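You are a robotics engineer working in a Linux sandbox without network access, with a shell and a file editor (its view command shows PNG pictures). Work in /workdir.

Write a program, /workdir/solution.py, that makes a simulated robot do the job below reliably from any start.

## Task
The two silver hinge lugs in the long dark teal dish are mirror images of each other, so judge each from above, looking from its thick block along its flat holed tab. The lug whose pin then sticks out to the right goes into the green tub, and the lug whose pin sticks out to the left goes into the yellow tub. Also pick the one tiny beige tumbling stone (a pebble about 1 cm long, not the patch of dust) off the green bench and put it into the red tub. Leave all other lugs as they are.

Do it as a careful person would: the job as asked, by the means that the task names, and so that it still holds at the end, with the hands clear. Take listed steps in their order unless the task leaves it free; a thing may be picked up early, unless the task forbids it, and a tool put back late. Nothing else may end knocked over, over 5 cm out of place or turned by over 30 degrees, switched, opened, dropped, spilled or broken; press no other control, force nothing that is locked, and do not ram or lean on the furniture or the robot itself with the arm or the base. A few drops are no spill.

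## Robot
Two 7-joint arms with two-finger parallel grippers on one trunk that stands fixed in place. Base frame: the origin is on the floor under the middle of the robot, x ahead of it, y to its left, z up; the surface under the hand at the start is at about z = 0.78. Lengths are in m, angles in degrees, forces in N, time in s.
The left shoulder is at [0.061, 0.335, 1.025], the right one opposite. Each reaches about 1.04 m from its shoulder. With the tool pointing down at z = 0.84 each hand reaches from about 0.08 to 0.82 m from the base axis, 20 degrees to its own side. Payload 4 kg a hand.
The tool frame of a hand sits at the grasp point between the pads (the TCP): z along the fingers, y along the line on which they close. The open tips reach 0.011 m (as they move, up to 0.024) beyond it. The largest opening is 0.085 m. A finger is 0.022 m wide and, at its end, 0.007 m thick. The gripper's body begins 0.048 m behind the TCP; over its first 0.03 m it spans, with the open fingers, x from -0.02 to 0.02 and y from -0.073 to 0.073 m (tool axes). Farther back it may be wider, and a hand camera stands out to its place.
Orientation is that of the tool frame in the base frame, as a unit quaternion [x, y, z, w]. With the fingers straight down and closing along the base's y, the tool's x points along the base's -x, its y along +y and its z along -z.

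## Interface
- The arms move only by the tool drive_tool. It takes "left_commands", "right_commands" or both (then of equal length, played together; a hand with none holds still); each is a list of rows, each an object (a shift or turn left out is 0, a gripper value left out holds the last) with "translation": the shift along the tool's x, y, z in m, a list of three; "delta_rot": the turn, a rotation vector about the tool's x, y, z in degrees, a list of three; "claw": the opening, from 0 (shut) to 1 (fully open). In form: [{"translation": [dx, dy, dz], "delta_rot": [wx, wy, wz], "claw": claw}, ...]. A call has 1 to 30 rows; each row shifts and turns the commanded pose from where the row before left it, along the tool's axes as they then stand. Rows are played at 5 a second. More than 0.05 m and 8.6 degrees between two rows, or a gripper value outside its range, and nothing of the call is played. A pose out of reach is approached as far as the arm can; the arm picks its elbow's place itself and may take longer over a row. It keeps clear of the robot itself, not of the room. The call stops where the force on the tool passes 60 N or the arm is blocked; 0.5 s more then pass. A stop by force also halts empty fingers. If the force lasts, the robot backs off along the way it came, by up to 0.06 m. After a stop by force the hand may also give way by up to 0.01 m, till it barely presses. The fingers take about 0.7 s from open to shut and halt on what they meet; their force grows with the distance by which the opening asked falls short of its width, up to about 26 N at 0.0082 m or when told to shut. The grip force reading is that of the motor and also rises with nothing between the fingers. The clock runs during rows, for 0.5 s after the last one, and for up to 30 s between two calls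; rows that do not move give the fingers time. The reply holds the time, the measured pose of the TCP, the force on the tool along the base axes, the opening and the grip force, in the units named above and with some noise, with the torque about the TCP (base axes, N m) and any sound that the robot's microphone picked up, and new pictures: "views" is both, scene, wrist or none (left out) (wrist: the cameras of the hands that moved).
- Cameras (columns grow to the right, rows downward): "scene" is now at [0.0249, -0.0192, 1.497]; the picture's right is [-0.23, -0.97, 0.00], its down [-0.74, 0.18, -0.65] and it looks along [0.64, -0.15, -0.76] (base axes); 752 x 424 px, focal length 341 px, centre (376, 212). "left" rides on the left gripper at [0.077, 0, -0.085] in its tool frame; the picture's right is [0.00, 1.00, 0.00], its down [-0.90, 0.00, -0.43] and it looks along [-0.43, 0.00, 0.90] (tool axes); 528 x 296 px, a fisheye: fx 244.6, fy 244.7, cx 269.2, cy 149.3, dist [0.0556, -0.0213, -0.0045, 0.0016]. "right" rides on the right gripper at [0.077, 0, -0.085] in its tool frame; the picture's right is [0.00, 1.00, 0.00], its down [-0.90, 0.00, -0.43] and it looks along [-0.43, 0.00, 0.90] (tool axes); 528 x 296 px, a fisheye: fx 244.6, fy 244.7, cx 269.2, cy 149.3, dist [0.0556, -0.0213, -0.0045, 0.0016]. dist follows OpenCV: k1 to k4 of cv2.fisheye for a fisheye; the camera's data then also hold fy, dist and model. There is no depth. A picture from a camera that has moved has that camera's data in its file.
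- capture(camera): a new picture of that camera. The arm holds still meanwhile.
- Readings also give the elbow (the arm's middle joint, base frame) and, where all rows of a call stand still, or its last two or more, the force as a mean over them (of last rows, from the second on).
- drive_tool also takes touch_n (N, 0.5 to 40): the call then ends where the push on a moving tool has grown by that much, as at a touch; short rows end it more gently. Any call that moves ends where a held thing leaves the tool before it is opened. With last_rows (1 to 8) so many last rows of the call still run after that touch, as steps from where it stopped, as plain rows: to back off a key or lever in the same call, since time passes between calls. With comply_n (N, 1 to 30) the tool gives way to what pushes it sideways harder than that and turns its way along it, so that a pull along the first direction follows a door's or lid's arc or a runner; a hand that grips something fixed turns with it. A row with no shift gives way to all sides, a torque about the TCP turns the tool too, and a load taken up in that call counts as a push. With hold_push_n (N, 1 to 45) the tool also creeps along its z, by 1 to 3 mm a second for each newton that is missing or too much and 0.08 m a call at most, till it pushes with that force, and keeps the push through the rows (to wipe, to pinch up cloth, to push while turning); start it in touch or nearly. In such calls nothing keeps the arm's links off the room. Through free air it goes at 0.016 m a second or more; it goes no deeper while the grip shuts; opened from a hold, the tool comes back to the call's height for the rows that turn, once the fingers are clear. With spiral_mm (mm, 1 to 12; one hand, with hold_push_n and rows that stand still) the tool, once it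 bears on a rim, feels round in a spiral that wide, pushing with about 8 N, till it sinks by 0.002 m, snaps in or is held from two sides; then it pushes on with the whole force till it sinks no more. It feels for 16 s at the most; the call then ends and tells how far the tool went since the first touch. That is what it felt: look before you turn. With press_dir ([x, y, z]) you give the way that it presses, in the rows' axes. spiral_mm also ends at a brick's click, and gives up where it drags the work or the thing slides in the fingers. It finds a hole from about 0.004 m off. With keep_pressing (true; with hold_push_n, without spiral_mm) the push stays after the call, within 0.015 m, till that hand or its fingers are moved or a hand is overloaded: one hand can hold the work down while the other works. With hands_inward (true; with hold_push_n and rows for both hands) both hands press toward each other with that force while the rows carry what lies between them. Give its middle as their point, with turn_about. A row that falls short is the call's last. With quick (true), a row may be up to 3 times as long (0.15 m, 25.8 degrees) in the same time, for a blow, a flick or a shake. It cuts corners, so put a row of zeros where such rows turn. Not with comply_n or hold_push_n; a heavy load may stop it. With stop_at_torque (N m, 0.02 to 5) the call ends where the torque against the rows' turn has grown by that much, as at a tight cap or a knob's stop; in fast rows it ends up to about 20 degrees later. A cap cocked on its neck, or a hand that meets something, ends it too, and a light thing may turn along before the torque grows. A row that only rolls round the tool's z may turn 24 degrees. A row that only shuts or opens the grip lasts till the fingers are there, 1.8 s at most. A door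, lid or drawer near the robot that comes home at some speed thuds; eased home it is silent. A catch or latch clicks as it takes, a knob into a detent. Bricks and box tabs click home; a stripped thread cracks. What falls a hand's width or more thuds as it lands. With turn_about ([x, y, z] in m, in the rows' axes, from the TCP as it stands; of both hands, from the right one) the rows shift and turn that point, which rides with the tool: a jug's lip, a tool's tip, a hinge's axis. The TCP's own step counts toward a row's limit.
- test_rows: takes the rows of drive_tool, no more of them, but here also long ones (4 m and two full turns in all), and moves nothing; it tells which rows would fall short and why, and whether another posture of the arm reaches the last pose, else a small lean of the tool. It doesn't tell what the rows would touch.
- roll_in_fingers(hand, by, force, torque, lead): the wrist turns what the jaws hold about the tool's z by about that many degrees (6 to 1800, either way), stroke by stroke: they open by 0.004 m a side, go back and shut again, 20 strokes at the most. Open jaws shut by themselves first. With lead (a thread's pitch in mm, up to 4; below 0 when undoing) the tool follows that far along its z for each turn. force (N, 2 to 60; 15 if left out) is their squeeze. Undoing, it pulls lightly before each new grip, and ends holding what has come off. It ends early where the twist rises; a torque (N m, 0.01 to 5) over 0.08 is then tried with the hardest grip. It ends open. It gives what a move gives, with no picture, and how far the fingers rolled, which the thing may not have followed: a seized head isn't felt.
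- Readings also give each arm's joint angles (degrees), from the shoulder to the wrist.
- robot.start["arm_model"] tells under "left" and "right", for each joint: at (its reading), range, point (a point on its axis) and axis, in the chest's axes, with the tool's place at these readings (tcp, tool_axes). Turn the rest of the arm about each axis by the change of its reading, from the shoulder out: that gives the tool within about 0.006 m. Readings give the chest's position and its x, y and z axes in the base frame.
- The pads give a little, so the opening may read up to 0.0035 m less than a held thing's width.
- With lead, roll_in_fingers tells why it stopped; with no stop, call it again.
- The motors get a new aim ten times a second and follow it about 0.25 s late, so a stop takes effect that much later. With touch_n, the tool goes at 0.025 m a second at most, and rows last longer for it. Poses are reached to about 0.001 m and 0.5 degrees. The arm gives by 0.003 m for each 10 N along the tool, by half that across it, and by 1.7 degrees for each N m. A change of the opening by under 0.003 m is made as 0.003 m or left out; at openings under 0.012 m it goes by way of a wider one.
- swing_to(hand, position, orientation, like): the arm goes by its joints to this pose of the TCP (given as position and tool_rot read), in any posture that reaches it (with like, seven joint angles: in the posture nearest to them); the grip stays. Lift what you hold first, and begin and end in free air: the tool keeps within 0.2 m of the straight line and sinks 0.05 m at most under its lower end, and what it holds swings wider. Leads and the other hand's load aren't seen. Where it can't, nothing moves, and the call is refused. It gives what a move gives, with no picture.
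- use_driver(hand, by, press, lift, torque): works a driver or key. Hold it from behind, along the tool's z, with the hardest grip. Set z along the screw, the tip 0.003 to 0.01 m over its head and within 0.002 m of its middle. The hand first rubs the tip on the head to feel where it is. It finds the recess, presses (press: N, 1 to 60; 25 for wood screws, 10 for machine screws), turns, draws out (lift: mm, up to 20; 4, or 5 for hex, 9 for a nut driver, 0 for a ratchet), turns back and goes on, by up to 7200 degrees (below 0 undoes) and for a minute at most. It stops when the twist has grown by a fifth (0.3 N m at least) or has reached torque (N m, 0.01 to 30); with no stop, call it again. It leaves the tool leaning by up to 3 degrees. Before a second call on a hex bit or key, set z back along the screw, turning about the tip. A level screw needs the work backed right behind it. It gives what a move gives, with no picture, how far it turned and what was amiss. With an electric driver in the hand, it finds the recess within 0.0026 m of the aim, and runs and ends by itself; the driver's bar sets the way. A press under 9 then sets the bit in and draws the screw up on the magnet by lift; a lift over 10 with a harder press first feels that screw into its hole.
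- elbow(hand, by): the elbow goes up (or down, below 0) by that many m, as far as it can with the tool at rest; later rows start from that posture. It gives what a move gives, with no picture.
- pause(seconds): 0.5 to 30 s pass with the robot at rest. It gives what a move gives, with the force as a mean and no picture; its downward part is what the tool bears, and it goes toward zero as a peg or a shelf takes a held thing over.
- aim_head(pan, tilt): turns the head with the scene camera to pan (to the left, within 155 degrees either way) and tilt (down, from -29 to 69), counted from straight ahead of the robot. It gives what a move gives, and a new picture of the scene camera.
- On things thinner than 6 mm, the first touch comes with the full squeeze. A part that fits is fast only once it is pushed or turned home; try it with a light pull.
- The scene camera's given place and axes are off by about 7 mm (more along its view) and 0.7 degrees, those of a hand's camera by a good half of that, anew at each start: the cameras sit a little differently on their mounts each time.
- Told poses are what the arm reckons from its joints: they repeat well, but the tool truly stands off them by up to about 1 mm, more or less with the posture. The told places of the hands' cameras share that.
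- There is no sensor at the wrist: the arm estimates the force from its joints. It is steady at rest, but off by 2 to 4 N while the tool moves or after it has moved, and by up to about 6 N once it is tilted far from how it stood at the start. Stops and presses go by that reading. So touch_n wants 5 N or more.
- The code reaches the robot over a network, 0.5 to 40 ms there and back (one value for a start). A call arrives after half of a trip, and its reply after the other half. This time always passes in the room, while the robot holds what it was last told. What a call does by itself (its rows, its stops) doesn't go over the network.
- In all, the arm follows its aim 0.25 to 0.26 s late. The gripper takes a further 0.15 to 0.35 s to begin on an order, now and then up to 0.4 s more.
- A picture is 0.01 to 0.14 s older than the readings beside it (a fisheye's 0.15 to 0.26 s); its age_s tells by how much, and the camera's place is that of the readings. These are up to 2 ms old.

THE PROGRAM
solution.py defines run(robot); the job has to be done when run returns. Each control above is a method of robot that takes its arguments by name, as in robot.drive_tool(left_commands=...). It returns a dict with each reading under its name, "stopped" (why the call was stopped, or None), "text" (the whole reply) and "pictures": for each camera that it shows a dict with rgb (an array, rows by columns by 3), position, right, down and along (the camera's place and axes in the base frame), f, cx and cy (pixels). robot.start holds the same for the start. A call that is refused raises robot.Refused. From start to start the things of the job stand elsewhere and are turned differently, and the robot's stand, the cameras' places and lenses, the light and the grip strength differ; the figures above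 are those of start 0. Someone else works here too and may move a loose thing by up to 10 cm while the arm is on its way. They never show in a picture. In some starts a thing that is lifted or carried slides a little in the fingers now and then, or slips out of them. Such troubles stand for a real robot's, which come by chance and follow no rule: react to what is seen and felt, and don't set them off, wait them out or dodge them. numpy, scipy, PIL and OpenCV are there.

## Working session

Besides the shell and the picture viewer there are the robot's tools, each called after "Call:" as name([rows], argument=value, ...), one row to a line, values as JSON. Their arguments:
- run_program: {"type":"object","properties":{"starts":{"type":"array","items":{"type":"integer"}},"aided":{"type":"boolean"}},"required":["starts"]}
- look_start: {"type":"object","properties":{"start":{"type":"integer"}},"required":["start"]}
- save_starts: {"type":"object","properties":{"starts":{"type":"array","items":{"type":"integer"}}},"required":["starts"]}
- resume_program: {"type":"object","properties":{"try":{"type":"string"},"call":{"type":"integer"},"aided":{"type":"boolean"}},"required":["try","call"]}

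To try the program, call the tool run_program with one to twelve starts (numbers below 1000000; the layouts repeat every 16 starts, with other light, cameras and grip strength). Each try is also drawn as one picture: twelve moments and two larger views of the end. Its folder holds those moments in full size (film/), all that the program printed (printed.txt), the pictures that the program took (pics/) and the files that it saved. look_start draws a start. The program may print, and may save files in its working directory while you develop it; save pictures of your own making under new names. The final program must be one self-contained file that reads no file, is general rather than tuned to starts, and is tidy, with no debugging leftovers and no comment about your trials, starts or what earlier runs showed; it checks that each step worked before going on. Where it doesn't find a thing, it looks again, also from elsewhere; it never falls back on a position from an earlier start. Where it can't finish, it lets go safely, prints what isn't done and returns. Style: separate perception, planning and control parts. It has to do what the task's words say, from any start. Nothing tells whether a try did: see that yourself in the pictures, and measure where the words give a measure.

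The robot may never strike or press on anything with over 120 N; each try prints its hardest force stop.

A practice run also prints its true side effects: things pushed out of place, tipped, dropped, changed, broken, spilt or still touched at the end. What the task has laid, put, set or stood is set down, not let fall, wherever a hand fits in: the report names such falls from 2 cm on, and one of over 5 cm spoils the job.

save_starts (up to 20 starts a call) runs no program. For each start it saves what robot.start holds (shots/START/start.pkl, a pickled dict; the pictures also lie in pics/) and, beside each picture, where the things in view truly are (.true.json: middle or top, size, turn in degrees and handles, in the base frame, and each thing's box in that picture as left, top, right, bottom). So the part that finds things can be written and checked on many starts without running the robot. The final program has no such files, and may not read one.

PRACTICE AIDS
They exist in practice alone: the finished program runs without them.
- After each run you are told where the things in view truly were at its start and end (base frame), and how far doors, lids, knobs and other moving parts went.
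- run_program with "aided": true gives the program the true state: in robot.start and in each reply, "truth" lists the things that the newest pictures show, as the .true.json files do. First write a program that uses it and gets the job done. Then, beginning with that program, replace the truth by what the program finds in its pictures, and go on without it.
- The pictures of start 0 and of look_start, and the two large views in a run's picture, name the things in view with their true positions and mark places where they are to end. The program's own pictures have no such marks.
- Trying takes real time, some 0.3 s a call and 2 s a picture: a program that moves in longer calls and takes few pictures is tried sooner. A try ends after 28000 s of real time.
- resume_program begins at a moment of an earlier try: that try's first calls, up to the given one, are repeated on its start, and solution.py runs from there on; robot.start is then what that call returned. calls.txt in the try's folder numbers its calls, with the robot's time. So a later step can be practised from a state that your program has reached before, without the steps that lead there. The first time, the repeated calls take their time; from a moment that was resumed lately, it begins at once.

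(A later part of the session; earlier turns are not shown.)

```bash
cd /workdir && cut -c1-210 runs/008_start0/out.txt
```

```text
   calib [-2.3 -4.6 -2.8] 0.26
   calib [ 0.6  0.7 -3.6] 0.46
  drive l 11 None t 5.2 [0.4194, 0.4203, 1.0506] w 0.0851 F [-1.5, -2.8, -0.3] j7 175.4  
  drive r 10 None t 7.8 [0.735, -0.2055, 0.9893] w 0.0851 F [-0.2, 0.7, 1.5] j7 -171.1  
  drive r 1 None t 9.3 [0.7349, -0.2054, 0.9895] w 0.0224 F [-0.2, 0.7, 1.5] j7 -171.1  
VIEW 0 [ 0.754 -0.197] yaw 0 lean 12 gre (0.768 -0.180) 91 f0.80 d9 | yel (0.764 -0.366) 154 f0.90 d9
  drive r 7 None t 11.5 [0.6318, -0.3394, 0.9907] w 0.0224 F [-0.5, 0.6, 1.5] j7 -155.5  
VIEW 1 [ 0.607 -0.339] yaw 0 lean 0 dis (0.608 -0.339) 90 f0.89 d3 | gre (0.771 -0.177) 93 f0.83 d13 | yel (0.765 -0.374) 157 f0.62 d23
  drive r 3 None t 13.0 [0.633, -0.3389, 0.99] w 0.0224 F [-1.2, 0.2, 1.2] j7 -155.5  
VIEW 2 [ 0.608 -0.339] yaw 0 lean 0 dis (0.608 -0.339) 90 f0.94 d3 | gre (0.770 -0.177) 93 f0.86 d12 | yel (0.764 -0.374) 157 f0.65 d20
   found lug (0.6094 -0.3106 0.784) yaw -93 29x22 s0.93 right | lug (0.6084 -0.3701 0.784) yaw -91 29x21 s0.95 left
  drive r 5 None t 15.2 [0.6345, -0.3107, 0.8852] w 0.0224 F [-1.0, -0.6, 1.1] j7 -153.2  
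VIEW 3 [ 0.609 -0.311] yaw -0 lean 0 dis (0.608 -0.339) 90 f0.90 d4
   found lug (0.6097 -0.3109 0.784) yaw -91 29x23 s0.97 right | lug (0.6086 -0.3706 0.784) yaw -88 28x20 s0.96 left
   plan_grasps 24 best [ 0.6097 -0.3109  0.8111] yaw -1 [0. 0.] open 0.022 cost 0.02 clear 0.013
  drive r 3 None t 16.9 [0.6095, -0.3106, 0.885] w 0.0224 F [-0.2, -0.4, 2.0] j7 -152.3  
  drive r 14 9 t 20.2 [0.6099, -0.3106, 0.8163] w 0.0224 F [-0.8, 0.2, 2.5] j7 -149.3  
  drive r 13 5 t 22.9 [0.61, -0.311, 0.8108] w 0.0224 F [-0.8, 0.8, 3.4] j7 -149.5 stopped in row 11 (right hand): the force on the tool changed by as much as 
   felt -0.0003
  drive r 3 None t 24.0 [0.6102, -0.311, 0.8118] w 0.0224 F [-0.5, 0.4, 1.3] j7 -149.5  
  drive r 1 None t 25.1 [0.6102, -0.311, 0.8118] w 0.0101 F [-0.5, 0.5, 1.4] j7 -149.5  
  drive r 6 None t 26.8 [0.6095, -0.3108, 0.8849] w 0.0101 F [0.0, -1.3, 0.6] j7 -153.0  
   plan_set_downs 106 best [ 0.7668 -0.1775  0.8101] yaw -1 [9. 2.] open 0.021 cost 0.45 clear 0.022
  drive r 13 None t 30.3 [0.7676, -0.1784, 0.8863] w 0.0101 F [-1.2, -0.3, 0.6] j7 -175.2  
  drive r 3 None t 31.4 [0.7668, -0.1773, 0.8839] w 0.0101 F [0.2, 0.6, 0.9] j7 -176.0  
VIEW 4 [ 0.77  -0.177] yaw -1 lean 9 gre (0.764 -0.178) 90 f0.86 d6 | yel (0.764 -0.366) 157 f0.78 d23
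   plan_set_downs 113 best [ 0.7608 -0.1792  0.8101] yaw -1 [9. 2.] open 0.021 cost 0.45 clear 0.022
  drive r 3 None t 33.0 [0.7606, -0.1792, 0.8855] w 0.0101 F [0.0, -0.2, 1.1] j7 -173.8  
  drive r 13 9 t 36.1 [0.761, -0.1797, 0.8222] w 0.0101 F [-1.1, 0.2, 1.8] j7 -171.7  
  drive r 20 5 t 39.9 [0.761, -0.1792, 0.8127] w 0.0101 F [-1.3, 0.4, 2.5] j7 -171.5 stopped in row 16 (right hand): the force on the tool changed by as much as 
  drive r 3 None t 41.0 [0.7609, -0.1791, 0.8167] w 0.0101 F [-0.7, 0.3, 0.0] j7 -171.6  
  drive r 14 5 t 43.0 [0.7603, -0.1791, 0.8127] w 0.0101 F [-0.9, 0.7, 2.0] j7 -171.4 stopped in row 7 (right hand): the force on the tool changed by as much as  
   felt 0.0026
  drive r 3 None t 44.1 [0.7603, -0.1792, 0.8127] w 0.0101 F [-0.4, 0.7, 1.6] j7 -171.8  
  drive r 1 None t 45.2 [0.7604, -0.1793, 0.8127] w 0.0213 F [-0.4, 0.8, 1.3] j7 -171.3  
  drive r 6 None t 46.9 [0.7604, -0.1795, 0.8862] w 0.0213 F [0.6, 0.3, 1.4] j7 -174.6  
  drive r 3 None t 48.1 [0.773, -0.1818, 0.8842] w 0.0213 F [-0.7, -0.2, 1.7] j7 -175.4  
VIEW 5 [ 0.764 -0.178] yaw -1 lean 9 gre (0.766 -0.180) 90 f0.84 d6 | yel (0.764 -0.368) 158 f0.79 d21
   found lug (0.7642 -0.1784 0.784) yaw -92 30x24 s0.96 right
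  drive r 8 None t 50.6 [0.7449, -0.3652, 0.991] w 0.0213 F [-0.7, 1.0, 1.6] j7 -156.6  
VIEW 6 [ 0.764 -0.366] yaw -1 lean 12 gre (0.769 -0.178) 93 f0.82 d12 | yel (0.762 -0.370) 155 f0.88 d5
  drive r 5 None t 52.5 [0.6327, -0.3385, 0.9894] w 0.0213 F [0.1, -0.3, 0.6] j7 -153.4  
VIEW 7 [ 0.608 -0.339] yaw -1 lean 0 dis (0.608 -0.339) 90 f0.94 d3 | gre (0.769 -0.177) 93 f0.86 d12 | yel (0.765 -0.374) 158 f0.62 d22
  drive r 3 None t 54.0 [0.634, -0.3714, 0.9901] w 0.0213 F [0.8, 0.8, 1.6] j7 -150.6  
VIEW 8 [ 0.609 -0.371] yaw -1 lean 0 dis (0.608 -0.339) 90 f0.93 d3 | gre (0.770 -0.174) 90 f0.87 d14 | yel (0.765 -0.368) 157 f0.62 d22
   found lug (0.6088 -0.3697 0.784) yaw -90 30x21 s0.94 left
  drive r 5 None t 56.1 [0.6333, -0.37, 0.8847] w 0.0213 F [-0.8, 0.0, 2.0] j7 -146.2  
VIEW 9 [ 0.609 -0.37 ] yaw -1 lean 0 dis (0.607 -0.340) 90 f0.88 d4 | gre (0.769 -0.175) 88 f0.59 d43
   found lug (0.6088 -0.3705 0.784) yaw -92 30x21 s0.98 left
   plan_grasps 24 best [ 0.6088 -0.3705  0.8111] yaw -2 [0. 0.] open 0.022 cost 0.01 clear 0.013
  drive r 3 None t 57.8 [0.6083, -0.3708, 0.885] w 0.0213 F [0.0, 0.5, 0.2] j7 -144.2  
  drive r 14 9 t 61.1 [0.6088, -0.3703, 0.8164] w 0.0207 F [-0.3, 0.4, 1.0] j7 -141.4  
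  drive r 13 5 t 63.8 [0.6085, -0.3704, 0.811] w 0.0207 F [-0.6, -0.4, 1.7] j7 -141.4 stopped in row 11 (right hand): the force on the tool changed by as much as 
   felt -0.0001
  drive r 3 None t 64.9 [0.6084, -0.3706, 0.8121] w 0.0213 F [-0.4, -0.7, 0.5] j7 -141.5  
  drive r 1 None t 66.0 [0.6085, -0.3706, 0.8122] w 0.0101 F [-0.4, -0.6, 0.5] j7 -141.5  
  drive r 6 None t 67.7 [0.6083, -0.3704, 0.8854] w 0.0101 F [-1.1, -0.2, 0.8] j7 -145.0  
   plan_set_downs 74 best [ 0.7734 -0.3696  0.811 ] yaw 58 [ 9. -0.] open 0.021 cost 1.42 clear 0.021
  drive r 12 None t 70.8 [0.7729, -0.3692, 0.8848] w 0.0101 F [-0.2, -1.0, 0.6] j7 -101.5  
VIEW 10 [ 0.762 -0.37 ] yaw 58 lean 9 dis (0.606 -0.339) 88 f0.94 d10 | yel (0.762 -0.374) 155 f0.89 d5
   plan_set_downs 75 best [ 0.7731 -0.3737  0.811 ] yaw 58 [ 9. -0.] open 0.021 cost 1.18 clear 0.021
  drive r 3 None t 72.3 [0.7733, -0.3736, 0.8844] w 0.0101 F [0.2, -0.3, 0.6] j7 -101.7  
  drive r 13 9 t 75.5 [0.7734, -0.3737, 0.8227] w 0.0101 F [-0.7, 0.0, 1.6] j7 -99.4  
  drive r 19 5 t 78.1 [0.7732, -0.3742, 0.8174] w 0.0101 F [-1.4, 0.3, 2.3] j7 -99.3 stopped in row 11 (right hand): the force on the tool changed by as much as 
  drive r 3 None t 79.2 [0.7732, -0.3742, 0.8213] w 0.0101 F [-0.6, 0.4, 1.4] j7 -99.4  
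  drive r 18 5 t 81.4 [0.7731, -0.3745, 0.8174] w 0.0101 F [-0.7, -0.4, 3.9] j7 -98.9 stopped in row 8 (right hand): the force on the tool changed by as much as  
   felt 0.0064
  drive r 3 None t 82.5 [0.7732, -0.3745, 0.8174] w 0.0101 F [-0.7, -0.4, 3.6] j7 -98.9  
  drive r 1 None t 83.6 [0.7732, -0.3745, 0.8173] w 0.0213 F [-0.6, -0.4, 3.5] j7 -98.9  
  drive r 6 None t 85.3 [0.7733, -0.3749, 0.8852] w 0.0213 F [0.3, 0.4, 1.1] j7 -101.7  
  drive r 3 None t 86.5 [0.764, -0.3522, 0.8857] w 0.0213 F [-0.4, 0.3, 2.1] j7 -105.1  
VIEW 11 [ 0.762 -0.374] yaw 58 lean 6 dis (0.609 -0.340) 89 f0.93 d9 | yel (0.762 -0.373) 154 f0.90 d5
   found lug (0.7757 -0.3739 0.784) yaw -32 29x21 s0.97 left
  drive r 12 None t 89.7 [0.4204, -0.4208, 1.0497] w 0.0213 F [0.3, 0.9, 1.2] j7 -140.2  
  drive l 11 None t 92.4 [0.5987, 0.1172, 0.9904] w 0.0851 F [-2.4, -2.8, 0.4] j7 138.8  
  drive l 1 None t 93.9 [0.5987, 0.1174, 0.9906] w 0.0224 F [-2.4, -2.8, 0.5] j7 138.8  
VIEW 12 [0.573 0.117] yaw 0 lean 0 red (0.574 0.119) 90 f0.82 d5
  drive l 3 None t 95.2 [0.5984, 0.1192, 0.9901] w 0.0224 F [-1.0, -1.3, 0.1] j7 138.9  
VIEW 13 [0.574 0.119] yaw 0 lean 0 red (0.574 0.119) 90 f0.81 d6
   found stone (0.6051 0.2697 0.780) yaw 154 9x7 s0.84 None
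  drive l 7 None t 97.4 [0.6305, 0.27, 0.8847] w 0.0224 F [-2.2, -1.9, -0.1] j7 149.6  
VIEW 14 [0.605 0.27 ] yaw 0 lean 0 red (0.576 0.119) 89 f0.89 d9
   found stone (0.6052 0.2706 0.780) yaw 160 10x7 s1.00 None
   plan_grasps 363 best [0.6052 0.2706 0.8041] yaw -20 [0. 0.] open 0.022 cost 0.16 clear 0.015
  drive l 5 None t 99.3 [0.6051, 0.2707, 0.8852] w 0.0224 F [-1.0, 0.3, -0.8] j7 164.3  
  drive l 16 9 t 103.0 [0.6051, 0.2704, 0.81] w 0.0224 F [-2.5, -0.7, -0.3] j7 161.4  
  drive l 13 5 t 105.4 [0.6052, 0.2705, 0.8043] w 0.0224 F [-2.6, -1.9, 1.1] j7 161.5 stopped in row 9 (left hand): the force on the tool changed by as much as w 
   felt 0.0002
  drive l 3 None t 106.5 [0.6049, 0.2703, 0.8054] w 0.0224 F [-1.7, -2.0, 0.4] j7 161.6  
  drive l 1 None t 107.8 [0.6049, 0.2704, 0.8054] w 0.0068 F [-1.8, -1.9, 0.4] j7 161.6  
  drive l 6 None t 109.5 [0.6046, 0.2708, 0.8853] w 0.0068 F [-0.3, -1.8, -1.2] j7 165.2  
   plan_set_downs 111 best [0.5736 0.1188 0.8082] yaw -5 [ 0. -0.] open 0.018 cost 0.08 clear 0.024
  drive l 10 None t 112.2 [0.5738, 0.1182, 0.8848] w 0.0068 F [-2.9, -1.7, -0.4] j7 137.0  
VIEW 15 [0.574 0.119] yaw -5 lean 0 red (0.570 0.120) 90 f0.91 d5
   plan_set_downs 111 best [0.57   0.12   0.8082] yaw -5 [ 0. -0.] open 0.018 cost 0.02 clear 0.024
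  drive l 3 None t 113.6 [0.5705, 0.1201, 0.8855] w 0.0068 F [-0.8, -3.4, -0.3] j7 136.8  
  drive l 14 9 t 116.9 [0.5704, 0.1204, 0.819] w 0.0068 F [-2.2, -1.9, -1.0] j7 134.1  
  drive l 18 5 t 120.2 [0.5703, 0.1205, 0.8092] w 0.0068 F [-1.4, -0.6, -1.1] j7 133.7 stopped in row 14 (left hand): the force on the tool changed by as much as  
   felt 0.0010
  drive l 3 None t 121.3 [0.5704, 0.1204, 0.8092] w 0.0068 F [-1.4, -0.8, -1.6] j7 133.7  
  drive l 1 None t 122.4 [0.5704, 0.1205, 0.8092] w 0.0181 F [-1.4, -0.9, -1.6] j7 133.7  
  drive l 6 None t 124.2 [0.5706, 0.12, 0.8859] w 0.0181 F [-1.1, -2.6, 0.3] j7 137.0  
  drive l 3 None t 125.3 [0.5947, 0.1184, 0.8849] w 0.0181 F [-2.4, -1.1, -0.4] j7 139.3  
  drive l 1 None t 126.2 [0.5947, 0.1184, 0.8849] w 0.022 F [-2.4, -1.1, -0.4] j7 139.3  
VIEW 16 [0.57 0.12] yaw -5 lean 0 red (0.572 0.119) 89 f0.88 d4
   found stone (0.5712 0.1174 0.784) yaw -178 10x8 s1.00 None
  drive l 12 None t 129.2 [0.4182, 0.4187, 1.0502] w 0.022 F [-2.5, -1.5, 0.2] j7 168.5  
  drive l 3 None t 130.3 [0.421, 0.42, 1.05] w 0.022 F [-3.7, -1.8, 0.5] j7 167.3  
PRINT Done: the lug with its pin to the right into the green tub
PRINT Done: the lug with its pin to the left into the yellow tub
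PRINT Done: the stone into the red tub
```

View /workdir/runs/008_start0/film.png

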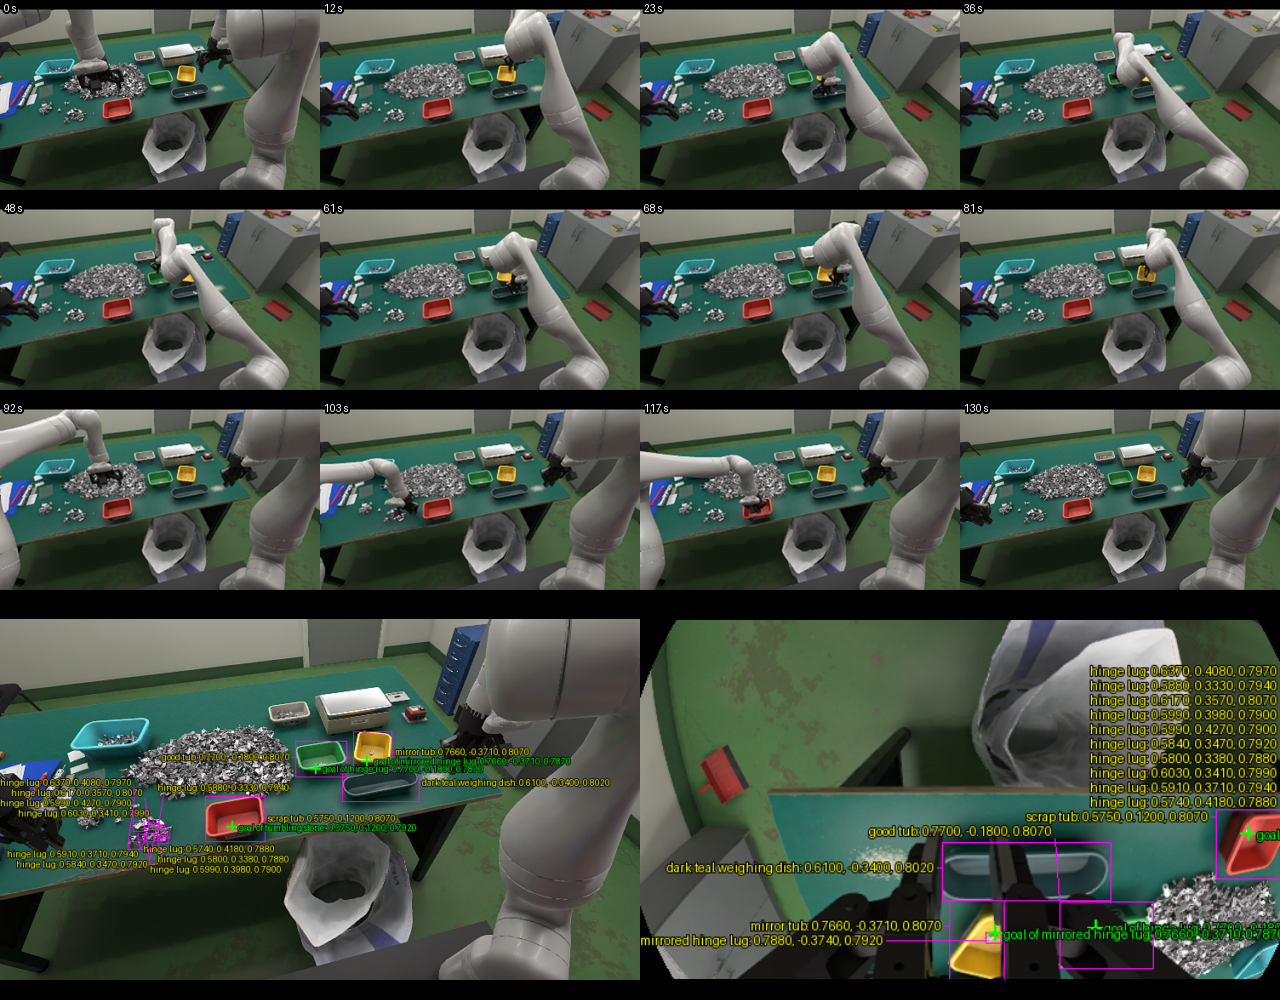

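Call:
run_program(starts=[17,18,19,20,21,22,24,25,27,29,30,31], aided=true)

```text
start 17: the program ran to its end; ended at 134 s after 109 calls; force stops 0; side effects: none; picture: runs/009_start17/film.png
truly, at the start (base frame, m): hinge lug middle [0.605, -0.27, 0.792], turned -90.0 degrees; good tub middle [0.77, -0.13, 0.807], turned -90.0 degrees; mirrored hinge lug middle [0.615, -0.33, 0.792], turned -90.0 degrees; mirror tub middle [0.79, -0.352, 0.807], turned 80.0 degrees; scrap tub middle [0.575, 0.17, 0.807], turned -90.0 degrees; dark teal weighing dish middle [0.61, -0.29, 0.802], turned -90.0 degrees; hinge lug middle [0.675, 0.098, 0.798], turned -35.0 degrees; hinge lug middle [0.679, 0.08, 0.793], turned -19.0 degrees; hinge lug middle [0.69, 0.037, 0.808], turned 80.0 degrees; hinge lug middle [0.676, 0.11, 0.788], turned -56.0 degrees; hinge lug middle [0.689, 0.068, 0.8], turned 131.0 degrees; pinless hinge lug middle [0.69, 0.098, 0.793], turned 93.0 degrees; hinge lug middle [0.686, 0.068, 0.79], turned -140.0 degrees; hinge lug middle [0.689, 0.133, 0.794], turned -132.0 degrees; hinge lug middle [0.688, 0.011, 0.808], turned 158.0 degrees; hinge lug middle [0.68, 0.026, 0.781], turned 114.0 degrees
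truly, at the end (base frame, m): hinge lug middle [0.762, -0.14, 0.792], turned -89.0 degrees; good tub middle [0.77, -0.13, 0.807], turned -90.0 degrees; mirror tub middle [0.79, -0.352, 0.807], turned 80.0 degrees; tumbling stone middle [0.572, 0.17, 0.787], turned -79.0 degrees; scrap tub middle [0.575, 0.17, 0.807], turned -90.0 degrees; hinge lug middle [0.603, 0.391, 0.799], turned -160.0 degrees; hinge lug middle [0.58, 0.388, 0.788], turned 67.0 degrees; hinge lug middle [0.574, 0.468, 0.788], turned -108.0 degrees; hinge lug middle [0.584, 0.397, 0.792], turned -84.0 degrees; hinge lug middle [0.591, 0.421, 0.794], turned 119.0 degrees; hinge lug middle [0.588, 0.383, 0.794], turned 135.0 degrees; hinge lug middle [0.617, 0.407, 0.807], turned 88.0 degrees; hinge lug middle [0.599, 0.448, 0.79], turned 70.0 degrees; hinge lug middle [0.606, 0.413, 0.788], turned 98.0 degrees; hinge lug middle [0.599, 0.477, 0.79], turned 64.0 degrees; hinge lug middle [0.615, 0.378, 0.79], turned -74.0 degrees
truly, parts that move: count key slides from 0 (shut) to 5 (open) mm: -0 at the start, -0 to -0 on the way, -0 at the end; reset key slides from 0 (shut) to 5 (open) mm: -0 at the start, -0 to -0 on the way, -0 at the end
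Done: the lug with its pin to the right into the green tub
Done: the lug with its pin to the left into the yellow tub
Done: the stone into the red tub

start 18: the program ran to its end; ended at 141 s after 112 calls; force stops 0; side effects: none; picture: runs/009_start18/film.png
truly, at the start (base frame, m): hinge lug middle [0.605, -0.22, 0.792], turned -90.0 degrees; good tub middle [0.77, -0.08, 0.807], turned -90.0 degrees; mirrored hinge lug middle [0.615, -0.28, 0.792], turned -90.0 degrees; mirror tub middle [0.792, -0.316, 0.807], turned 24.0 degrees; scrap tub middle [0.575, 0.22, 0.807], turned -90.0 degrees; dark teal weighing dish middle [0.61, -0.24, 0.802], turned -90.0 degrees
truly, at the end (base frame, m): hinge lug middle [0.764, -0.088, 0.792], turned -92.0 degrees; good tub middle [0.77, -0.08, 0.807], turned -90.0 degrees; mirrored hinge lug middle [0.799, -0.322, 0.792], turned -151.0 degrees; mirror tub middle [0.792, -0.316, 0.807], turned 24.0 degrees; tumbling stone middle [0.57, 0.219, 0.787], turned 9.0 degrees; scrap tub middle [0.575, 0.22, 0.807], turned -90.0 degrees; hinge lug middle [0.603, 0.441, 0.799], turned -160.0 degrees; hinge lug middle [0.58, 0.438, 0.788], turned 67.0 degrees; hinge lug middle [0.584, 0.447, 0.792], turned -84.0 degrees; hinge lug middle [0.588, 0.433, 0.794], turned 135.0 degrees; hinge lug middle [0.591, 0.472, 0.794], turned 119.0 degrees; hinge lug middle [0.617, 0.457, 0.807], turned 88.0 degrees; hinge lug middle [0.574, 0.518, 0.788], turned -108.0 degrees; hinge lug middle [0.606, 0.463, 0.788], turned 98.0 degrees; hinge lug middle [0.615, 0.429, 0.79], turned -74.0 degrees; hinge lug middle [0.627, 0.448, 0.793], turned 38.0 degrees
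truly, parts that move: count key slides from 0 (shut) to 5 (open) mm: -0 at the start, -0 to -0 on the way, -0 at the end; reset key slides from 0 (shut) to 5 (open) mm: -0 at the start, -0 to -0 on the way, -0 at the end
Done: the lug with its pin to the right into the green tub
Done: the lug with its pin to the left into the yellow tub
Done: the stone into the red tub

start 19: the program ran to its end; ended at 135 s after 109 calls; force stops 0; side effects: none; picture: runs/009_start19/film.png
truly, at the start (base frame, m): hinge lug middle [0.605, -0.22, 0.792], turned -90.0 degrees; good tub middle [0.77, -0.08, 0.807], turned -90.0 degrees; mirrored hinge lug middle [0.615, -0.28, 0.792], turned -90.0 degrees; mirror tub middle [0.766, -0.304, 0.807], turned -127.0 degrees; scrap tub middle [0.575, 0.22, 0.807], turned -90.0 degrees; dark teal weighing dish middle [0.61, -0.24, 0.802], turned -90.0 degrees; hinge lug middle [0.69, 0.087, 0.808], turned 80.0 degrees; hinge lug middle [0.675, 0.148, 0.798], turned -35.0 degrees; hinge lug middle [0.679, 0.13, 0.793], turned -19.0 degrees; hinge lug middle [0.689, 0.118, 0.8], turned 131.0 degrees; hinge lug middle [0.688, 0.061, 0.808], turned 158.0 degrees; hinge lug middle [0.68, 0.077, 0.781], turned 114.0 degrees; hinge lug middle [0.694, 0.064, 0.802], turned 34.0 degrees; hinge lug middle [0.686, 0.118, 0.79], turned -140.0 degrees; hinge lug middle [0.707, 0.132, 0.808], turned 140.0 degrees; hinge lug middle [0.712, 0.095, 0.803], turned 97.0 degrees
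truly, at the end (base frame, m): good tub middle [0.77, -0.08, 0.807], turned -90.0 degrees; mirror tub middle [0.766, -0.304, 0.807], turned -127.0 degrees; tumbling stone middle [0.571, 0.221, 0.787], turned -34.0 degrees; scrap tub middle [0.575, 0.22, 0.807], turned -90.0 degrees; hinge lug middle [0.603, 0.441, 0.799], turned -160.0 degrees; hinge lug middle [0.58, 0.438, 0.788], turned 67.0 degrees; hinge lug middle [0.584, 0.447, 0.792], turned -84.0 degrees; hinge lug middle [0.588, 0.433, 0.794], turned 135.0 degrees; hinge lug middle [0.591, 0.472, 0.794], turned 119.0 degrees; hinge lug middle [0.617, 0.457, 0.807], turned 88.0 degrees; hinge lug middle [0.574, 0.518, 0.788], turned -108.0 degrees; hinge lug middle [0.606, 0.463, 0.788], turned 98.0 degrees; hinge lug middle [0.615, 0.429, 0.79], turned -74.0 degrees; hinge lug middle [0.627, 0.448, 0.793], turned 38.0 degrees; hinge lug middle [0.599, 0.498, 0.79], turned 70.0 degrees; hinge lug middle [0.599, 0.527, 0.79], turned 64.0 degrees
truly, parts that move: reset key slides from 0 (shut) to 5 (open) mm: -0 at the start, -0 to -0 on the way, -0 at the end
Done: the lug with its pin to the right into the green tub
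Done: the lug with its pin to the left into the yellow tub
Done: the stone into the red tub

start 20: the program ran to its end; ended at 137 s after 110 calls; force stops 0; side effects: none; picture: runs/009_start20/film.png
truly, at the start (base frame, m): hinge lug middle [0.555, -0.27, 0.792], turned -90.0 degrees; good tub middle [0.72, -0.13, 0.807], turned -90.0 degrees; mirrored hinge lug middle [0.565, -0.33, 0.792], turned -90.0 degrees; mirror tub middle [0.701, -0.301, 0.807], turned -3.0 degrees; scrap tub middle [0.525, 0.17, 0.807], turned -90.0 degrees; dark teal weighing dish middle [0.56, -0.29, 0.802], turned -90.0 degrees; hinge lug middle [0.625, 0.098, 0.798], turned -35.0 degrees; hinge lug middle [0.629, 0.08, 0.793], turned -19.0 degrees; hinge lug middle [0.626, 0.11, 0.788], turned -56.0 degrees; hinge lug middle [0.64, 0.037, 0.808], turned 80.0 degrees; hinge lug middle [0.639, 0.068, 0.8], turned 131.0 degrees; hinge lug middle [0.639, 0.133, 0.794], turned -132.0 degrees; hinge lug middle [0.657, 0.082, 0.808], turned 140.0 degrees; hinge lug middle [0.651, 0.11, 0.796], turned 23.0 degrees; hinge lug middle [0.663, 0.109, 0.793], turned 137.0 degrees; hinge lug middle [0.636, 0.068, 0.79], turned -140.0 degrees
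truly, at the end (base frame, m): hinge lug middle [0.71, -0.139, 0.792], turned -91.0 degrees; good tub middle [0.72, -0.13, 0.807], turned -90.0 degrees; mirrored hinge lug middle [0.69, -0.304, 0.792], turned -168.0 degrees; mirror tub middle [0.701, -0.301, 0.807], turned -3.0 degrees; tumbling stone middle [0.522, 0.172, 0.788], turned -21.0 degrees; scrap tub middle [0.525, 0.17, 0.807], turned -90.0 degrees; hinge lug middle [0.553, 0.391, 0.799], turned -160.0 degrees; hinge lug middle [0.53, 0.388, 0.788], turned 67.0 degrees; hinge lug middle [0.541, 0.422, 0.794], turned 119.0 degrees; hinge lug middle [0.534, 0.397, 0.792], turned -84.0 degrees; hinge lug middle [0.524, 0.468, 0.788], turned -108.0 degrees; hinge lug middle [0.567, 0.407, 0.807], turned 88.0 degrees; hinge lug middle [0.538, 0.383, 0.794], turned 135.0 degrees; hinge lug middle [0.549, 0.448, 0.79], turned 70.0 degrees; hinge lug middle [0.556, 0.413, 0.788], turned 98.0 degrees; hinge lug middle [0.549, 0.477, 0.79], turned 64.0 degrees
Done: the lug with its pin to the right into the green tub
Done: the lug with its pin to the left into the yellow tub
Done: the stone into the red tub

start 21: the program ran to its end; ended at 131 s after 108 calls; force stops 0; side effects: none; picture: runs/009_start21/film.png
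truly, at the start (base frame, m): hinge lug middle [0.555, -0.22, 0.792], turned -90.0 degrees; good tub middle [0.72, -0.08, 0.807], turned -90.0 degrees; mirrored hinge lug middle [0.565, -0.28, 0.792], turned -90.0 degrees; mirror tub middle [0.724, -0.293, 0.807], turned 155.0 degrees; scrap tub middle [0.525, 0.22, 0.807], turned -90.0 degrees; dark teal weighing dish middle [0.56, -0.24, 0.802], turned -90.0 degrees; hinge lug middle [0.625, 0.148, 0.798], turned -35.0 degrees; hinge lug middle [0.629, 0.13, 0.793], turned -19.0 degrees; hinge lug middle [0.64, 0.087, 0.808], turned 80.0 degrees; hinge lug middle [0.639, 0.118, 0.8], turned 131.0 degrees; hinge lug middle [0.626, 0.16, 0.788], turned -56.0 degrees; hinge lug middle [0.638, 0.061, 0.808], turned 158.0 degrees; hinge lug middle [0.657, 0.132, 0.808], turned 140.0 degrees; hinge lug middle [0.639, 0.183, 0.794], turned -132.0 degrees; hinge lug middle [0.636, 0.118, 0.79], turned -140.0 degrees; hinge lug middle [0.651, 0.16, 0.796], turned 23.0 degrees
truly, at the end (base frame, m): good tub middle [0.72, -0.08, 0.807], turned -90.0 degrees; mirrored hinge lug middle [0.715, -0.292, 0.792], turned 165.0 degrees; mirror tub middle [0.724, -0.293, 0.807], turned 155.0 degrees; tumbling stone middle [0.521, 0.221, 0.787], turned 174.0 degrees; scrap tub middle [0.525, 0.22, 0.807], turned -90.0 degrees; hinge lug middle [0.553, 0.441, 0.799], turned -160.0 degrees; hinge lug middle [0.53, 0.438, 0.788], turned 67.0 degrees; hinge lug middle [0.534, 0.447, 0.792], turned -84.0 degrees; hinge lug middle [0.538, 0.433, 0.794], turned 135.0 degrees; hinge lug middle [0.567, 0.457, 0.807], turned 88.0 degrees; hinge lug middle [0.541, 0.471, 0.794], turned 119.0 degrees; hinge lug middle [0.577, 0.448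, 0.793], turned 38.0 degrees; hinge lug middle [0.556, 0.463, 0.788], turned 98.0 degrees; hinge lug middle [0.565, 0.428, 0.79], turned -74.0 degrees; hinge lug middle [0.524, 0.518, 0.788], turned -108.0 degrees; hinge lug middle [0.549, 0.498, 0.79], turned 70.0 degrees
truly, parts that move: count key slides from 0 (shut) to 5 (open) mm: -0 at the start, -0 to -0 on the way, -0 at the end
Done: the lug with its pin to the right into the green tub
Done: the lug with its pin to the left into the yellow tub
Done: the stone into the red tub

start 22: the program ran to its end; ended at 151 s after 129 calls; force stops 0; side effects: none; picture: runs/009_start22/film.png
truly, at the start (base frame, m): hinge lug middle [0.605, -0.27, 0.792], turned -90.0 degrees; good tub middle [0.77, -0.13, 0.807], turned -90.0 degrees; mirrored hinge lug middle [0.615, -0.33, 0.792], turned -90.0 degrees; mirror tub middle [0.766, -0.336, 0.807], turned -66.0 degrees; scrap tub middle [0.575, 0.17, 0.807], turned -90.0 degrees; dark teal weighing dish middle [0.61, -0.29, 0.802], turned -90.0 degrees; hinge lug middle [0.603, 0.391, 0.799], turned -160.0 degrees; hinge lug middle [0.675, 0.098, 0.798], turned -35.0 degrees; hinge lug middle [0.676, 0.11, 0.788], turned -56.0 degrees; hinge lug middle [0.58, 0.388, 0.788], turned 67.0 degrees; hinge lug middle [0.588, 0.383, 0.794], turned 135.0 degrees; hinge lug middle [0.689, 0.133, 0.794], turned -132.0 degrees; hinge lug middle [0.679, 0.08, 0.793], turned -19.0 degrees; hinge lug middle [0.615, 0.378, 0.79], turned -74.0 degrees; hinge lug middle [0.701, 0.11, 0.796], turned 23.0 degrees; hinge lug middle [0.627, 0.398, 0.793], turned 38.0 degrees
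truly, at the end (base frame, m): good tub middle [0.77, -0.13, 0.807], turned -90.0 degrees; mirrored hinge lug middle [0.77, -0.344, 0.792], turned -74.0 degrees; mirror tub middle [0.766, -0.336, 0.807], turned -66.0 degrees; tumbling stone middle [0.572, 0.165, 0.787], turned -176.0 degrees; scrap tub middle [0.575, 0.17, 0.807], turned -90.0 degrees; hinge lug middle [0.603, 0.391, 0.799], turned -160.0 degrees; hinge lug middle [0.58, 0.388, 0.788], turned 67.0 degrees; hinge lug middle [0.574, 0.468, 0.788], turned -108.0 degrees; hinge lug middle [0.584, 0.397, 0.792], turned -84.0 degrees; hinge lug middle [0.591, 0.421, 0.794], turned 119.0 degrees; hinge lug middle [0.588, 0.383, 0.794], turned 135.0 degrees; hinge lug middle [0.617, 0.407, 0.807], turned 88.0 degrees; hinge lug middle [0.599, 0.448, 0.79], turned 70.0 degrees; hinge lug middle [0.606, 0.413, 0.788], turned 98.0 degrees; hinge lug middle [0.599, 0.477, 0.79], turned 64.0 degrees; hinge lug middle [0.615, 0.378, 0.79], turned -74.0 degrees
truly, parts that move: count key slides from 0 (shut) to 5 (open) mm: -0 at the start, -0 to -0 on the way, -0 at the end
Done: the lug with its pin to the right into the green tub
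Done: the lug with its pin to the left into the yellow tub
Done: the stone into the red tub

start 24: the program ran to its end; ended at 142 s after 117 calls; force stops 0; side effects: none; picture: runs/009_start24/film.png
truly, at the start (base frame, m): hinge lug middle [0.605, -0.22, 0.792], turned -90.0 degrees; good tub middle [0.77, -0.08, 0.807], turned -90.0 degrees; mirrored hinge lug middle [0.615, -0.28, 0.792], turned -90.0 degrees; mirror tub middle [0.752, -0.3, 0.807], turned 109.0 degrees; scrap tub middle [0.575, 0.22, 0.807], turned -90.0 degrees; hinge lug middle [0.675, 0.148, 0.798], turned -35.0 degrees; hinge lug middle [0.679, 0.13, 0.793], turned -19.0 degrees; hinge lug middle [0.69, 0.087, 0.808], turned 80.0 degrees; hinge lug middle [0.689, 0.118, 0.8], turned 131.0 degrees; hinge lug middle [0.688, 0.061, 0.808], turned 158.0 degrees; hinge lug middle [0.68, 0.076, 0.781], turned 114.0 degrees; hinge lug middle [0.686, 0.118, 0.79], turned -140.0 degrees; hinge lug middle [0.694, 0.064, 0.802], turned 34.0 degrees; hinge lug middle [0.707, 0.132, 0.808], turned 140.0 degrees; hinge lug middle [0.689, 0.183, 0.794], turned -132.0 degrees; hinge lug middle [0.712, 0.095, 0.803], turned 97.0 degrees
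truly, at the end (base frame, m): good tub middle [0.77, -0.08, 0.807], turned -90.0 degrees; mirror tub middle [0.752, -0.3, 0.807], turned 109.0 degrees; tumbling stone middle [0.571, 0.221, 0.787], turned 10.0 degrees; scrap tub middle [0.575, 0.22, 0.807], turned -90.0 degrees; hinge lug middle [0.603, 0.441, 0.799], turned -160.0 degrees; hinge lug middle [0.58, 0.438, 0.788], turned 67.0 degrees; hinge lug middle [0.584, 0.447, 0.792], turned -84.0 degrees; hinge lug middle [0.588, 0.433, 0.794], turned 135.0 degrees; hinge lug middle [0.591, 0.471, 0.794], turned 119.0 degrees; hinge lug middle [0.617, 0.457, 0.807], turned 88.0 degrees; hinge lug middle [0.574, 0.518, 0.788], turned -108.0 degrees; hinge lug middle [0.606, 0.463, 0.788], turned 98.0 degrees; hinge lug middle [0.615, 0.428, 0.79], turned -74.0 degrees; hinge lug middle [0.599, 0.498, 0.79], turned 70.0 degrees; hinge lug middle [0.627, 0.448, 0.793], turned 38.0 degrees; hinge lug middle [0.599, 0.527, 0.79], turned 64.0 degrees
truly, parts that move: count key slides from 0 (shut) to 5 (open) mm: -0 at the start, -0 to -0 on the way, -0 at the end; reset key slides from 0 (shut) to 5 (open) mm: -0 at the start, -0 to -0 on the way, -0 at the end
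Done: the lug with its pin to the right into the green tub
Done: the lug with its pin to the left into the yellow tub
Done: the stone into the red tub

start 25: the program ran to its end; ended at 153 s after 128 calls; force stops 0; side effects: none; picture: runs/009_start25/film.png
truly, at the start (base frame, m): hinge lug middle [0.555, -0.22, 0.792], turned -90.0 degrees; good tub middle [0.72, -0.08, 0.807], turned -90.0 degrees; mirrored hinge lug middle [0.565, -0.28, 0.792], turned -90.0 degrees; mirror tub middle [0.72, -0.26, 0.807], turned -90.0 degrees; scrap tub middle [0.525, 0.22, 0.807], turned -90.0 degrees; hinge lug middle [0.64, 0.087, 0.808], turned 80.0 degrees; hinge lug middle [0.625, 0.148, 0.798], turned -35.0 degrees; hinge lug middle [0.629, 0.13, 0.793], turned -19.0 degrees; hinge lug middle [0.639, 0.118, 0.8], turned 131.0 degrees; hinge lug middle [0.638, 0.061, 0.808], turned 158.0 degrees; hinge lug middle [0.626, 0.16, 0.788], turned -56.0 degrees; hinge lug middle [0.63, 0.076, 0.781], turned 114.0 degrees; hinge lug middle [0.657, 0.132, 0.808], turned 140.0 degrees; hinge lug middle [0.644, 0.064, 0.802], turned 34.0 degrees; hinge lug middle [0.662, 0.095, 0.803], turned 97.0 degrees; hinge lug middle [0.636, 0.118, 0.79], turned -140.0 degrees
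truly, at the end (base frame, m): good tub middle [0.72, -0.08, 0.807], turned -90.0 degrees; mirror tub middle [0.72, -0.26, 0.807], turned -90.0 degrees; tumbling stone middle [0.525, 0.22, 0.787], turned 12.0 degrees; scrap tub middle [0.525, 0.22, 0.807], turned -90.0 degrees; hinge lug middle [0.553, 0.441, 0.799], turned -160.0 degrees; hinge lug middle [0.53, 0.438, 0.788], turned 67.0 degrees; hinge lug middle [0.534, 0.447, 0.792], turned -84.0 degrees; hinge lug middle [0.538, 0.433, 0.794], turned 135.0 degrees; hinge lug middle [0.567, 0.457, 0.807], turned 88.0 degrees; hinge lug middle [0.541, 0.471, 0.794], turned 119.0 degrees; hinge lug middle [0.577, 0.448, 0.793], turned 38.0 degrees; hinge lug middle [0.556, 0.463, 0.788], turned 98.0 degrees; hinge lug middle [0.565, 0.428, 0.79], turned -74.0 degrees; hinge lug middle [0.524, 0.518, 0.788], turned -108.0 degrees; hinge lug middle [0.549, 0.498, 0.79], turned 70.0 degrees; hinge lug middle [0.583, 0.456, 0.782], turned 29.0 degrees
the stone: it slipped out of the fingers
Done: the lug with its pin to the right into the green tub
Done: the lug with its pin to the left into the yellow tub
Done: the stone into the red tub

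start 27: the program ran to its end; ended at 139 s after 111 calls; force stops 0; side effects: none; picture: runs/009_start27/film.png
truly, at the start (base frame, m): hinge lug middle [0.605, -0.22, 0.792], turned -90.0 degrees; good tub middle [0.77, -0.08, 0.807], turned -90.0 degrees; mirrored hinge lug middle [0.615, -0.28, 0.792], turned -90.0 degrees; mirror tub middle [0.767, -0.328, 0.807], turned 142.0 degrees; scrap tub middle [0.575, 0.22, 0.807], turned -90.0 degrees; dark teal weighing dish middle [0.61, -0.24, 0.802], turned -90.0 degrees; hinge lug middle [0.675, 0.148, 0.798], turned -35.0 degrees; hinge lug middle [0.679, 0.13, 0.793], turned -19.0 degrees; hinge lug middle [0.676, 0.16, 0.788], turned -56.0 degrees; hinge lug middle [0.69, 0.087, 0.808], turned 80.0 degrees; hinge lug middle [0.689, 0.118, 0.8], turned 131.0 degrees; hinge lug middle [0.689, 0.183, 0.794], turned -132.0 degrees; hinge lug middle [0.686, 0.118, 0.79], turned -140.0 degrees; hinge lug middle [0.701, 0.16, 0.796], turned 23.0 degrees; hinge lug middle [0.707, 0.132, 0.808], turned 140.0 degrees; hinge lug middle [0.688, 0.061, 0.808], turned 158.0 degrees
truly, at the end (base frame, m): good tub middle [0.77, -0.08, 0.807], turned -90.0 degrees; mirrored hinge lug middle [0.77, -0.333, 0.792], turned 150.0 degrees; mirror tub middle [0.767, -0.328, 0.807], turned 142.0 degrees; tumbling stone middle [0.572, 0.22, 0.787], turned -175.0 degrees; scrap tub middle [0.575, 0.22, 0.807], turned -90.0 degrees; hinge lug middle [0.603, 0.441, 0.799], turned -160.0 degrees; hinge lug middle [0.58, 0.438, 0.788], turned 67.0 degrees; hinge lug middle [0.584, 0.447, 0.792], turned -84.0 degrees; hinge lug middle [0.588, 0.433, 0.794], turned 135.0 degrees; hinge lug middle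 [0.591, 0.471, 0.794], turned 119.0 degrees; hinge lug middle [0.617, 0.457, 0.807], turned 88.0 degrees; hinge lug middle [0.574, 0.518, 0.788], turned -108.0 degrees; hinge lug middle [0.606, 0.463, 0.788], turned 98.0 degrees; hinge lug middle [0.615, 0.428, 0.79], turned -74.0 degrees; hinge lug middle [0.627, 0.448, 0.793], turned 38.0 degrees; hinge lug middle [0.599, 0.498, 0.79], turned 70.0 degrees
truly, parts that move: count key slides from 0 (shut) to 5 (open) mm: -0 at the start, -0 to -0 on the way, -0 at the end; reset key slides from 0 (shut) to 5 (open) mm: -0 at the start, -0 to -0 on the way, -0 at the end
Done: the lug with its pin to the right into the green tub
Done: the lug with its pin to the left into the yellow tub
Done: the stone into the red tub

start 29: the program ran to its end; ended at 157 s after 128 calls; force stops 0; side effects: none; picture: runs/009_start29/film.png
truly, at the start (base frame, m): hinge lug middle [0.605, -0.22, 0.792], turned -90.0 degrees; good tub middle [0.77, -0.08, 0.807], turned -90.0 degrees; mirrored hinge lug middle [0.615, -0.28, 0.792], turned -90.0 degrees; mirror tub middle [0.768, -0.371, 0.807], turned 121.0 degrees; scrap tub middle [0.575, 0.22, 0.807], turned -90.0 degrees; dark teal weighing dish middle [0.61, -0.24, 0.802], turned -90.0 degrees
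truly, at the end (base frame, m): good tub middle [0.77, -0.08, 0.807], turned -90.0 degrees; mirrored hinge lug middle [0.757, -0.369, 0.792], turned 133.0 degrees; mirror tub middle [0.768, -0.371, 0.807], turned 121.0 degrees; tumbling stone middle [0.573, 0.218, 0.787], turned -153.0 degrees; scrap tub middle [0.575, 0.22, 0.807], turned -90.0 degrees; hinge lug middle [0.603, 0.441, 0.799], turned -160.0 degrees; hinge lug middle [0.58, 0.438, 0.788], turned 67.0 degrees; hinge lug middle [0.584, 0.447, 0.792], turned -84.0 degrees; hinge lug middle [0.588, 0.433, 0.794], turned 135.0 degrees; hinge lug middle [0.591, 0.472, 0.794], turned 119.0 degrees; hinge lug middle [0.617, 0.457, 0.807], turned 88.0 degrees; hinge lug middle [0.574, 0.518, 0.788], turned -108.0 degrees; hinge lug middle [0.606, 0.463, 0.788], turned 98.0 degrees; hinge lug middle [0.615, 0.429, 0.79], turned -74.0 degrees; hinge lug middle [0.599, 0.498, 0.79], turned 70.0 degrees; hinge lug middle [0.627, 0.448, 0.793], turned 38.0 degrees
truly, parts that move: count key slides from 0 (shut) to 5 (open) mm: -0 at the start, -0 to -0 on the way, -0 at the end; reset key slides from 0 (shut) to 5 (open) mm: -0 at the start, -0 to -0 on the way, -0 at the end
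Done: the lug with its pin to the right into the green tub
Done: the lug with its pin to the left into the yellow tub
Done: the stone into the red tub

start 30: the program ran to its end; ended at 133 s after 106 calls; force stops 0; side effects: none; picture: runs/009_start30/film.png
truly, at the start (base frame, m): hinge lug middle [0.605, -0.27, 0.792], turned -90.0 degrees; good tub middle [0.77, -0.13, 0.807], turned -90.0 degrees; mirrored hinge lug middle [0.615, -0.33, 0.792], turned -90.0 degrees; mirror tub middle [0.77, -0.31, 0.807], turned -90.0 degrees; scrap tub middle [0.575, 0.17, 0.807], turned -90.0 degrees; hinge lug middle [0.675, 0.098, 0.798], turned -35.0 degrees; hinge lug middle [0.679, 0.08, 0.793], turned -19.0 degrees; hinge lug middle [0.69, 0.037, 0.808], turned 80.0 degrees; hinge lug middle [0.689, 0.068, 0.8], turned 131.0 degrees; hinge lug middle [0.688, 0.011, 0.808], turned 158.0 degrees; hinge lug middle [0.686, 0.068, 0.79], turned -140.0 degrees; hinge lug middle [0.68, 0.026, 0.781], turned 114.0 degrees; hinge lug middle [0.707, 0.082, 0.808], turned 140.0 degrees; hinge lug middle [0.689, 0.133, 0.794], turned -132.0 degrees; hinge lug middle [0.694, 0.014, 0.802], turned 34.0 degrees; hinge lug middle [0.712, 0.045, 0.803], turned 97.0 degrees
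truly, at the end (base frame, m): good tub middle [0.77, -0.13, 0.807], turned -90.0 degrees; mirror tub middle [0.77, -0.31, 0.807], turned -90.0 degrees; tumbling stone middle [0.57, 0.171, 0.788], turned 151.0 degrees; scrap tub middle [0.575, 0.17, 0.807], turned -90.0 degrees; hinge lug middle [0.603, 0.391, 0.799], turned -160.0 degrees; hinge lug middle [0.58, 0.388, 0.788], turned 67.0 degrees; hinge lug middle [0.584, 0.397, 0.792], turned -84.0 degrees; hinge lug middle [0.574, 0.468, 0.788], turned -108.0 degrees; hinge lug middle [0.591, 0.421, 0.794], turned 119.0 degrees; hinge lug middle [0.588, 0.383, 0.794], turned 135.0 degrees; hinge lug middle [0.617, 0.407, 0.807], turned 88.0 degrees; hinge lug middle [0.599, 0.448, 0.79], turned 70.0 degrees; hinge lug middle [0.606, 0.413, 0.788], turned 98.0 degrees; hinge lug middle [0.599, 0.477, 0.79], turned 64.0 degrees; hinge lug middle [0.615, 0.378, 0.79], turned -74.0 degrees; hinge lug middle [0.627, 0.398, 0.793], turned 38.0 degrees
Done: the lug with its pin to the right into the green tub
Done: the lug with its pin to the left into the yellow tub
Done: the stone into the red tub

start 31: the program ran to its end; ended at 137 s after 110 calls; force stops 0; side effects: none; picture: runs/009_start31/film.png
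truly, at the start (base frame, m): hinge lug middle [0.605, -0.27, 0.792], turned -90.0 degrees; good tub middle [0.77, -0.13, 0.807], turned -90.0 degrees; mirrored hinge lug middle [0.615, -0.33, 0.792], turned -90.0 degrees; mirror tub middle [0.782, -0.413, 0.807], turned 140.0 degrees; scrap tub middle [0.575, 0.17, 0.807], turned -90.0 degrees; hinge lug middle [0.675, 0.098, 0.798], turned -35.0 degrees; hinge lug middle [0.679, 0.08, 0.793], turned -19.0 degrees; dark teal weighing dish middle [0.61, -0.29, 0.802], turned -90.0 degrees; hinge lug middle [0.689, 0.133, 0.794], turned -132.0 degrees; hinge lug middle [0.689, 0.068, 0.8], turned 131.0 degrees; hinge lug middle [0.69, 0.037, 0.808], turned 80.0 degrees; hinge lug middle [0.701, 0.11, 0.796], turned 23.0 degrees; hinge lug middle [0.686, 0.068, 0.79], turned -140.0 degrees; hinge lug middle [0.707, 0.082, 0.808], turned 140.0 degrees; hinge lug middle [0.713, 0.109, 0.793], turned 137.0 degrees; hinge lug middle [0.603, 0.391, 0.799], turned -160.0 degrees
truly, at the end (base frame, m): good tub middle [0.77, -0.13, 0.807], turned -90.0 degrees; mirrored hinge lug middle [0.79, -0.408, 0.792], turned 148.0 degrees; mirror tub middle [0.782, -0.413, 0.807], turned 140.0 degrees; tumbling stone middle [0.568, 0.171, 0.787], turned 12.0 degrees; scrap tub middle [0.575, 0.17, 0.807], turned -90.0 degrees; hinge lug middle [0.603, 0.391, 0.799], turned -160.0 degrees; hinge lug middle [0.58, 0.388, 0.788], turned 67.0 degrees; hinge lug middle [0.584, 0.397, 0.792], turned -84.0 degrees; hinge lug middle [0.574, 0.468, 0.788], turned -108.0 degrees; hinge lug middle [0.591, 0.422, 0.794], turned 119.0 degrees; hinge lug middle [0.588, 0.383, 0.794], turned 135.0 degrees; hinge lug middle [0.617, 0.407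, 0.807], turned 88.0 degrees; hinge lug middle [0.599, 0.448, 0.79], turned 70.0 degrees; hinge lug middle [0.606, 0.413, 0.788], turned 98.0 degrees; hinge lug middle [0.599, 0.477, 0.79], turned 64.0 degrees; hinge lug middle [0.615, 0.379, 0.79], turned -74.0 degrees
truly, parts that move: count key slides from 0 (shut) to 5 (open) mm: -0 at the start, -0 to -0 on the way, -0 at the end; reset key slides from 0 (shut) to 5 (open) mm: -0 at the start, -0 to -0 on the way, -0 at the end
Done: the lug with its pin to the right into the green tub
Done: the lug with its pin to the left into the yellow tub
Done: the stone into the red tub
```

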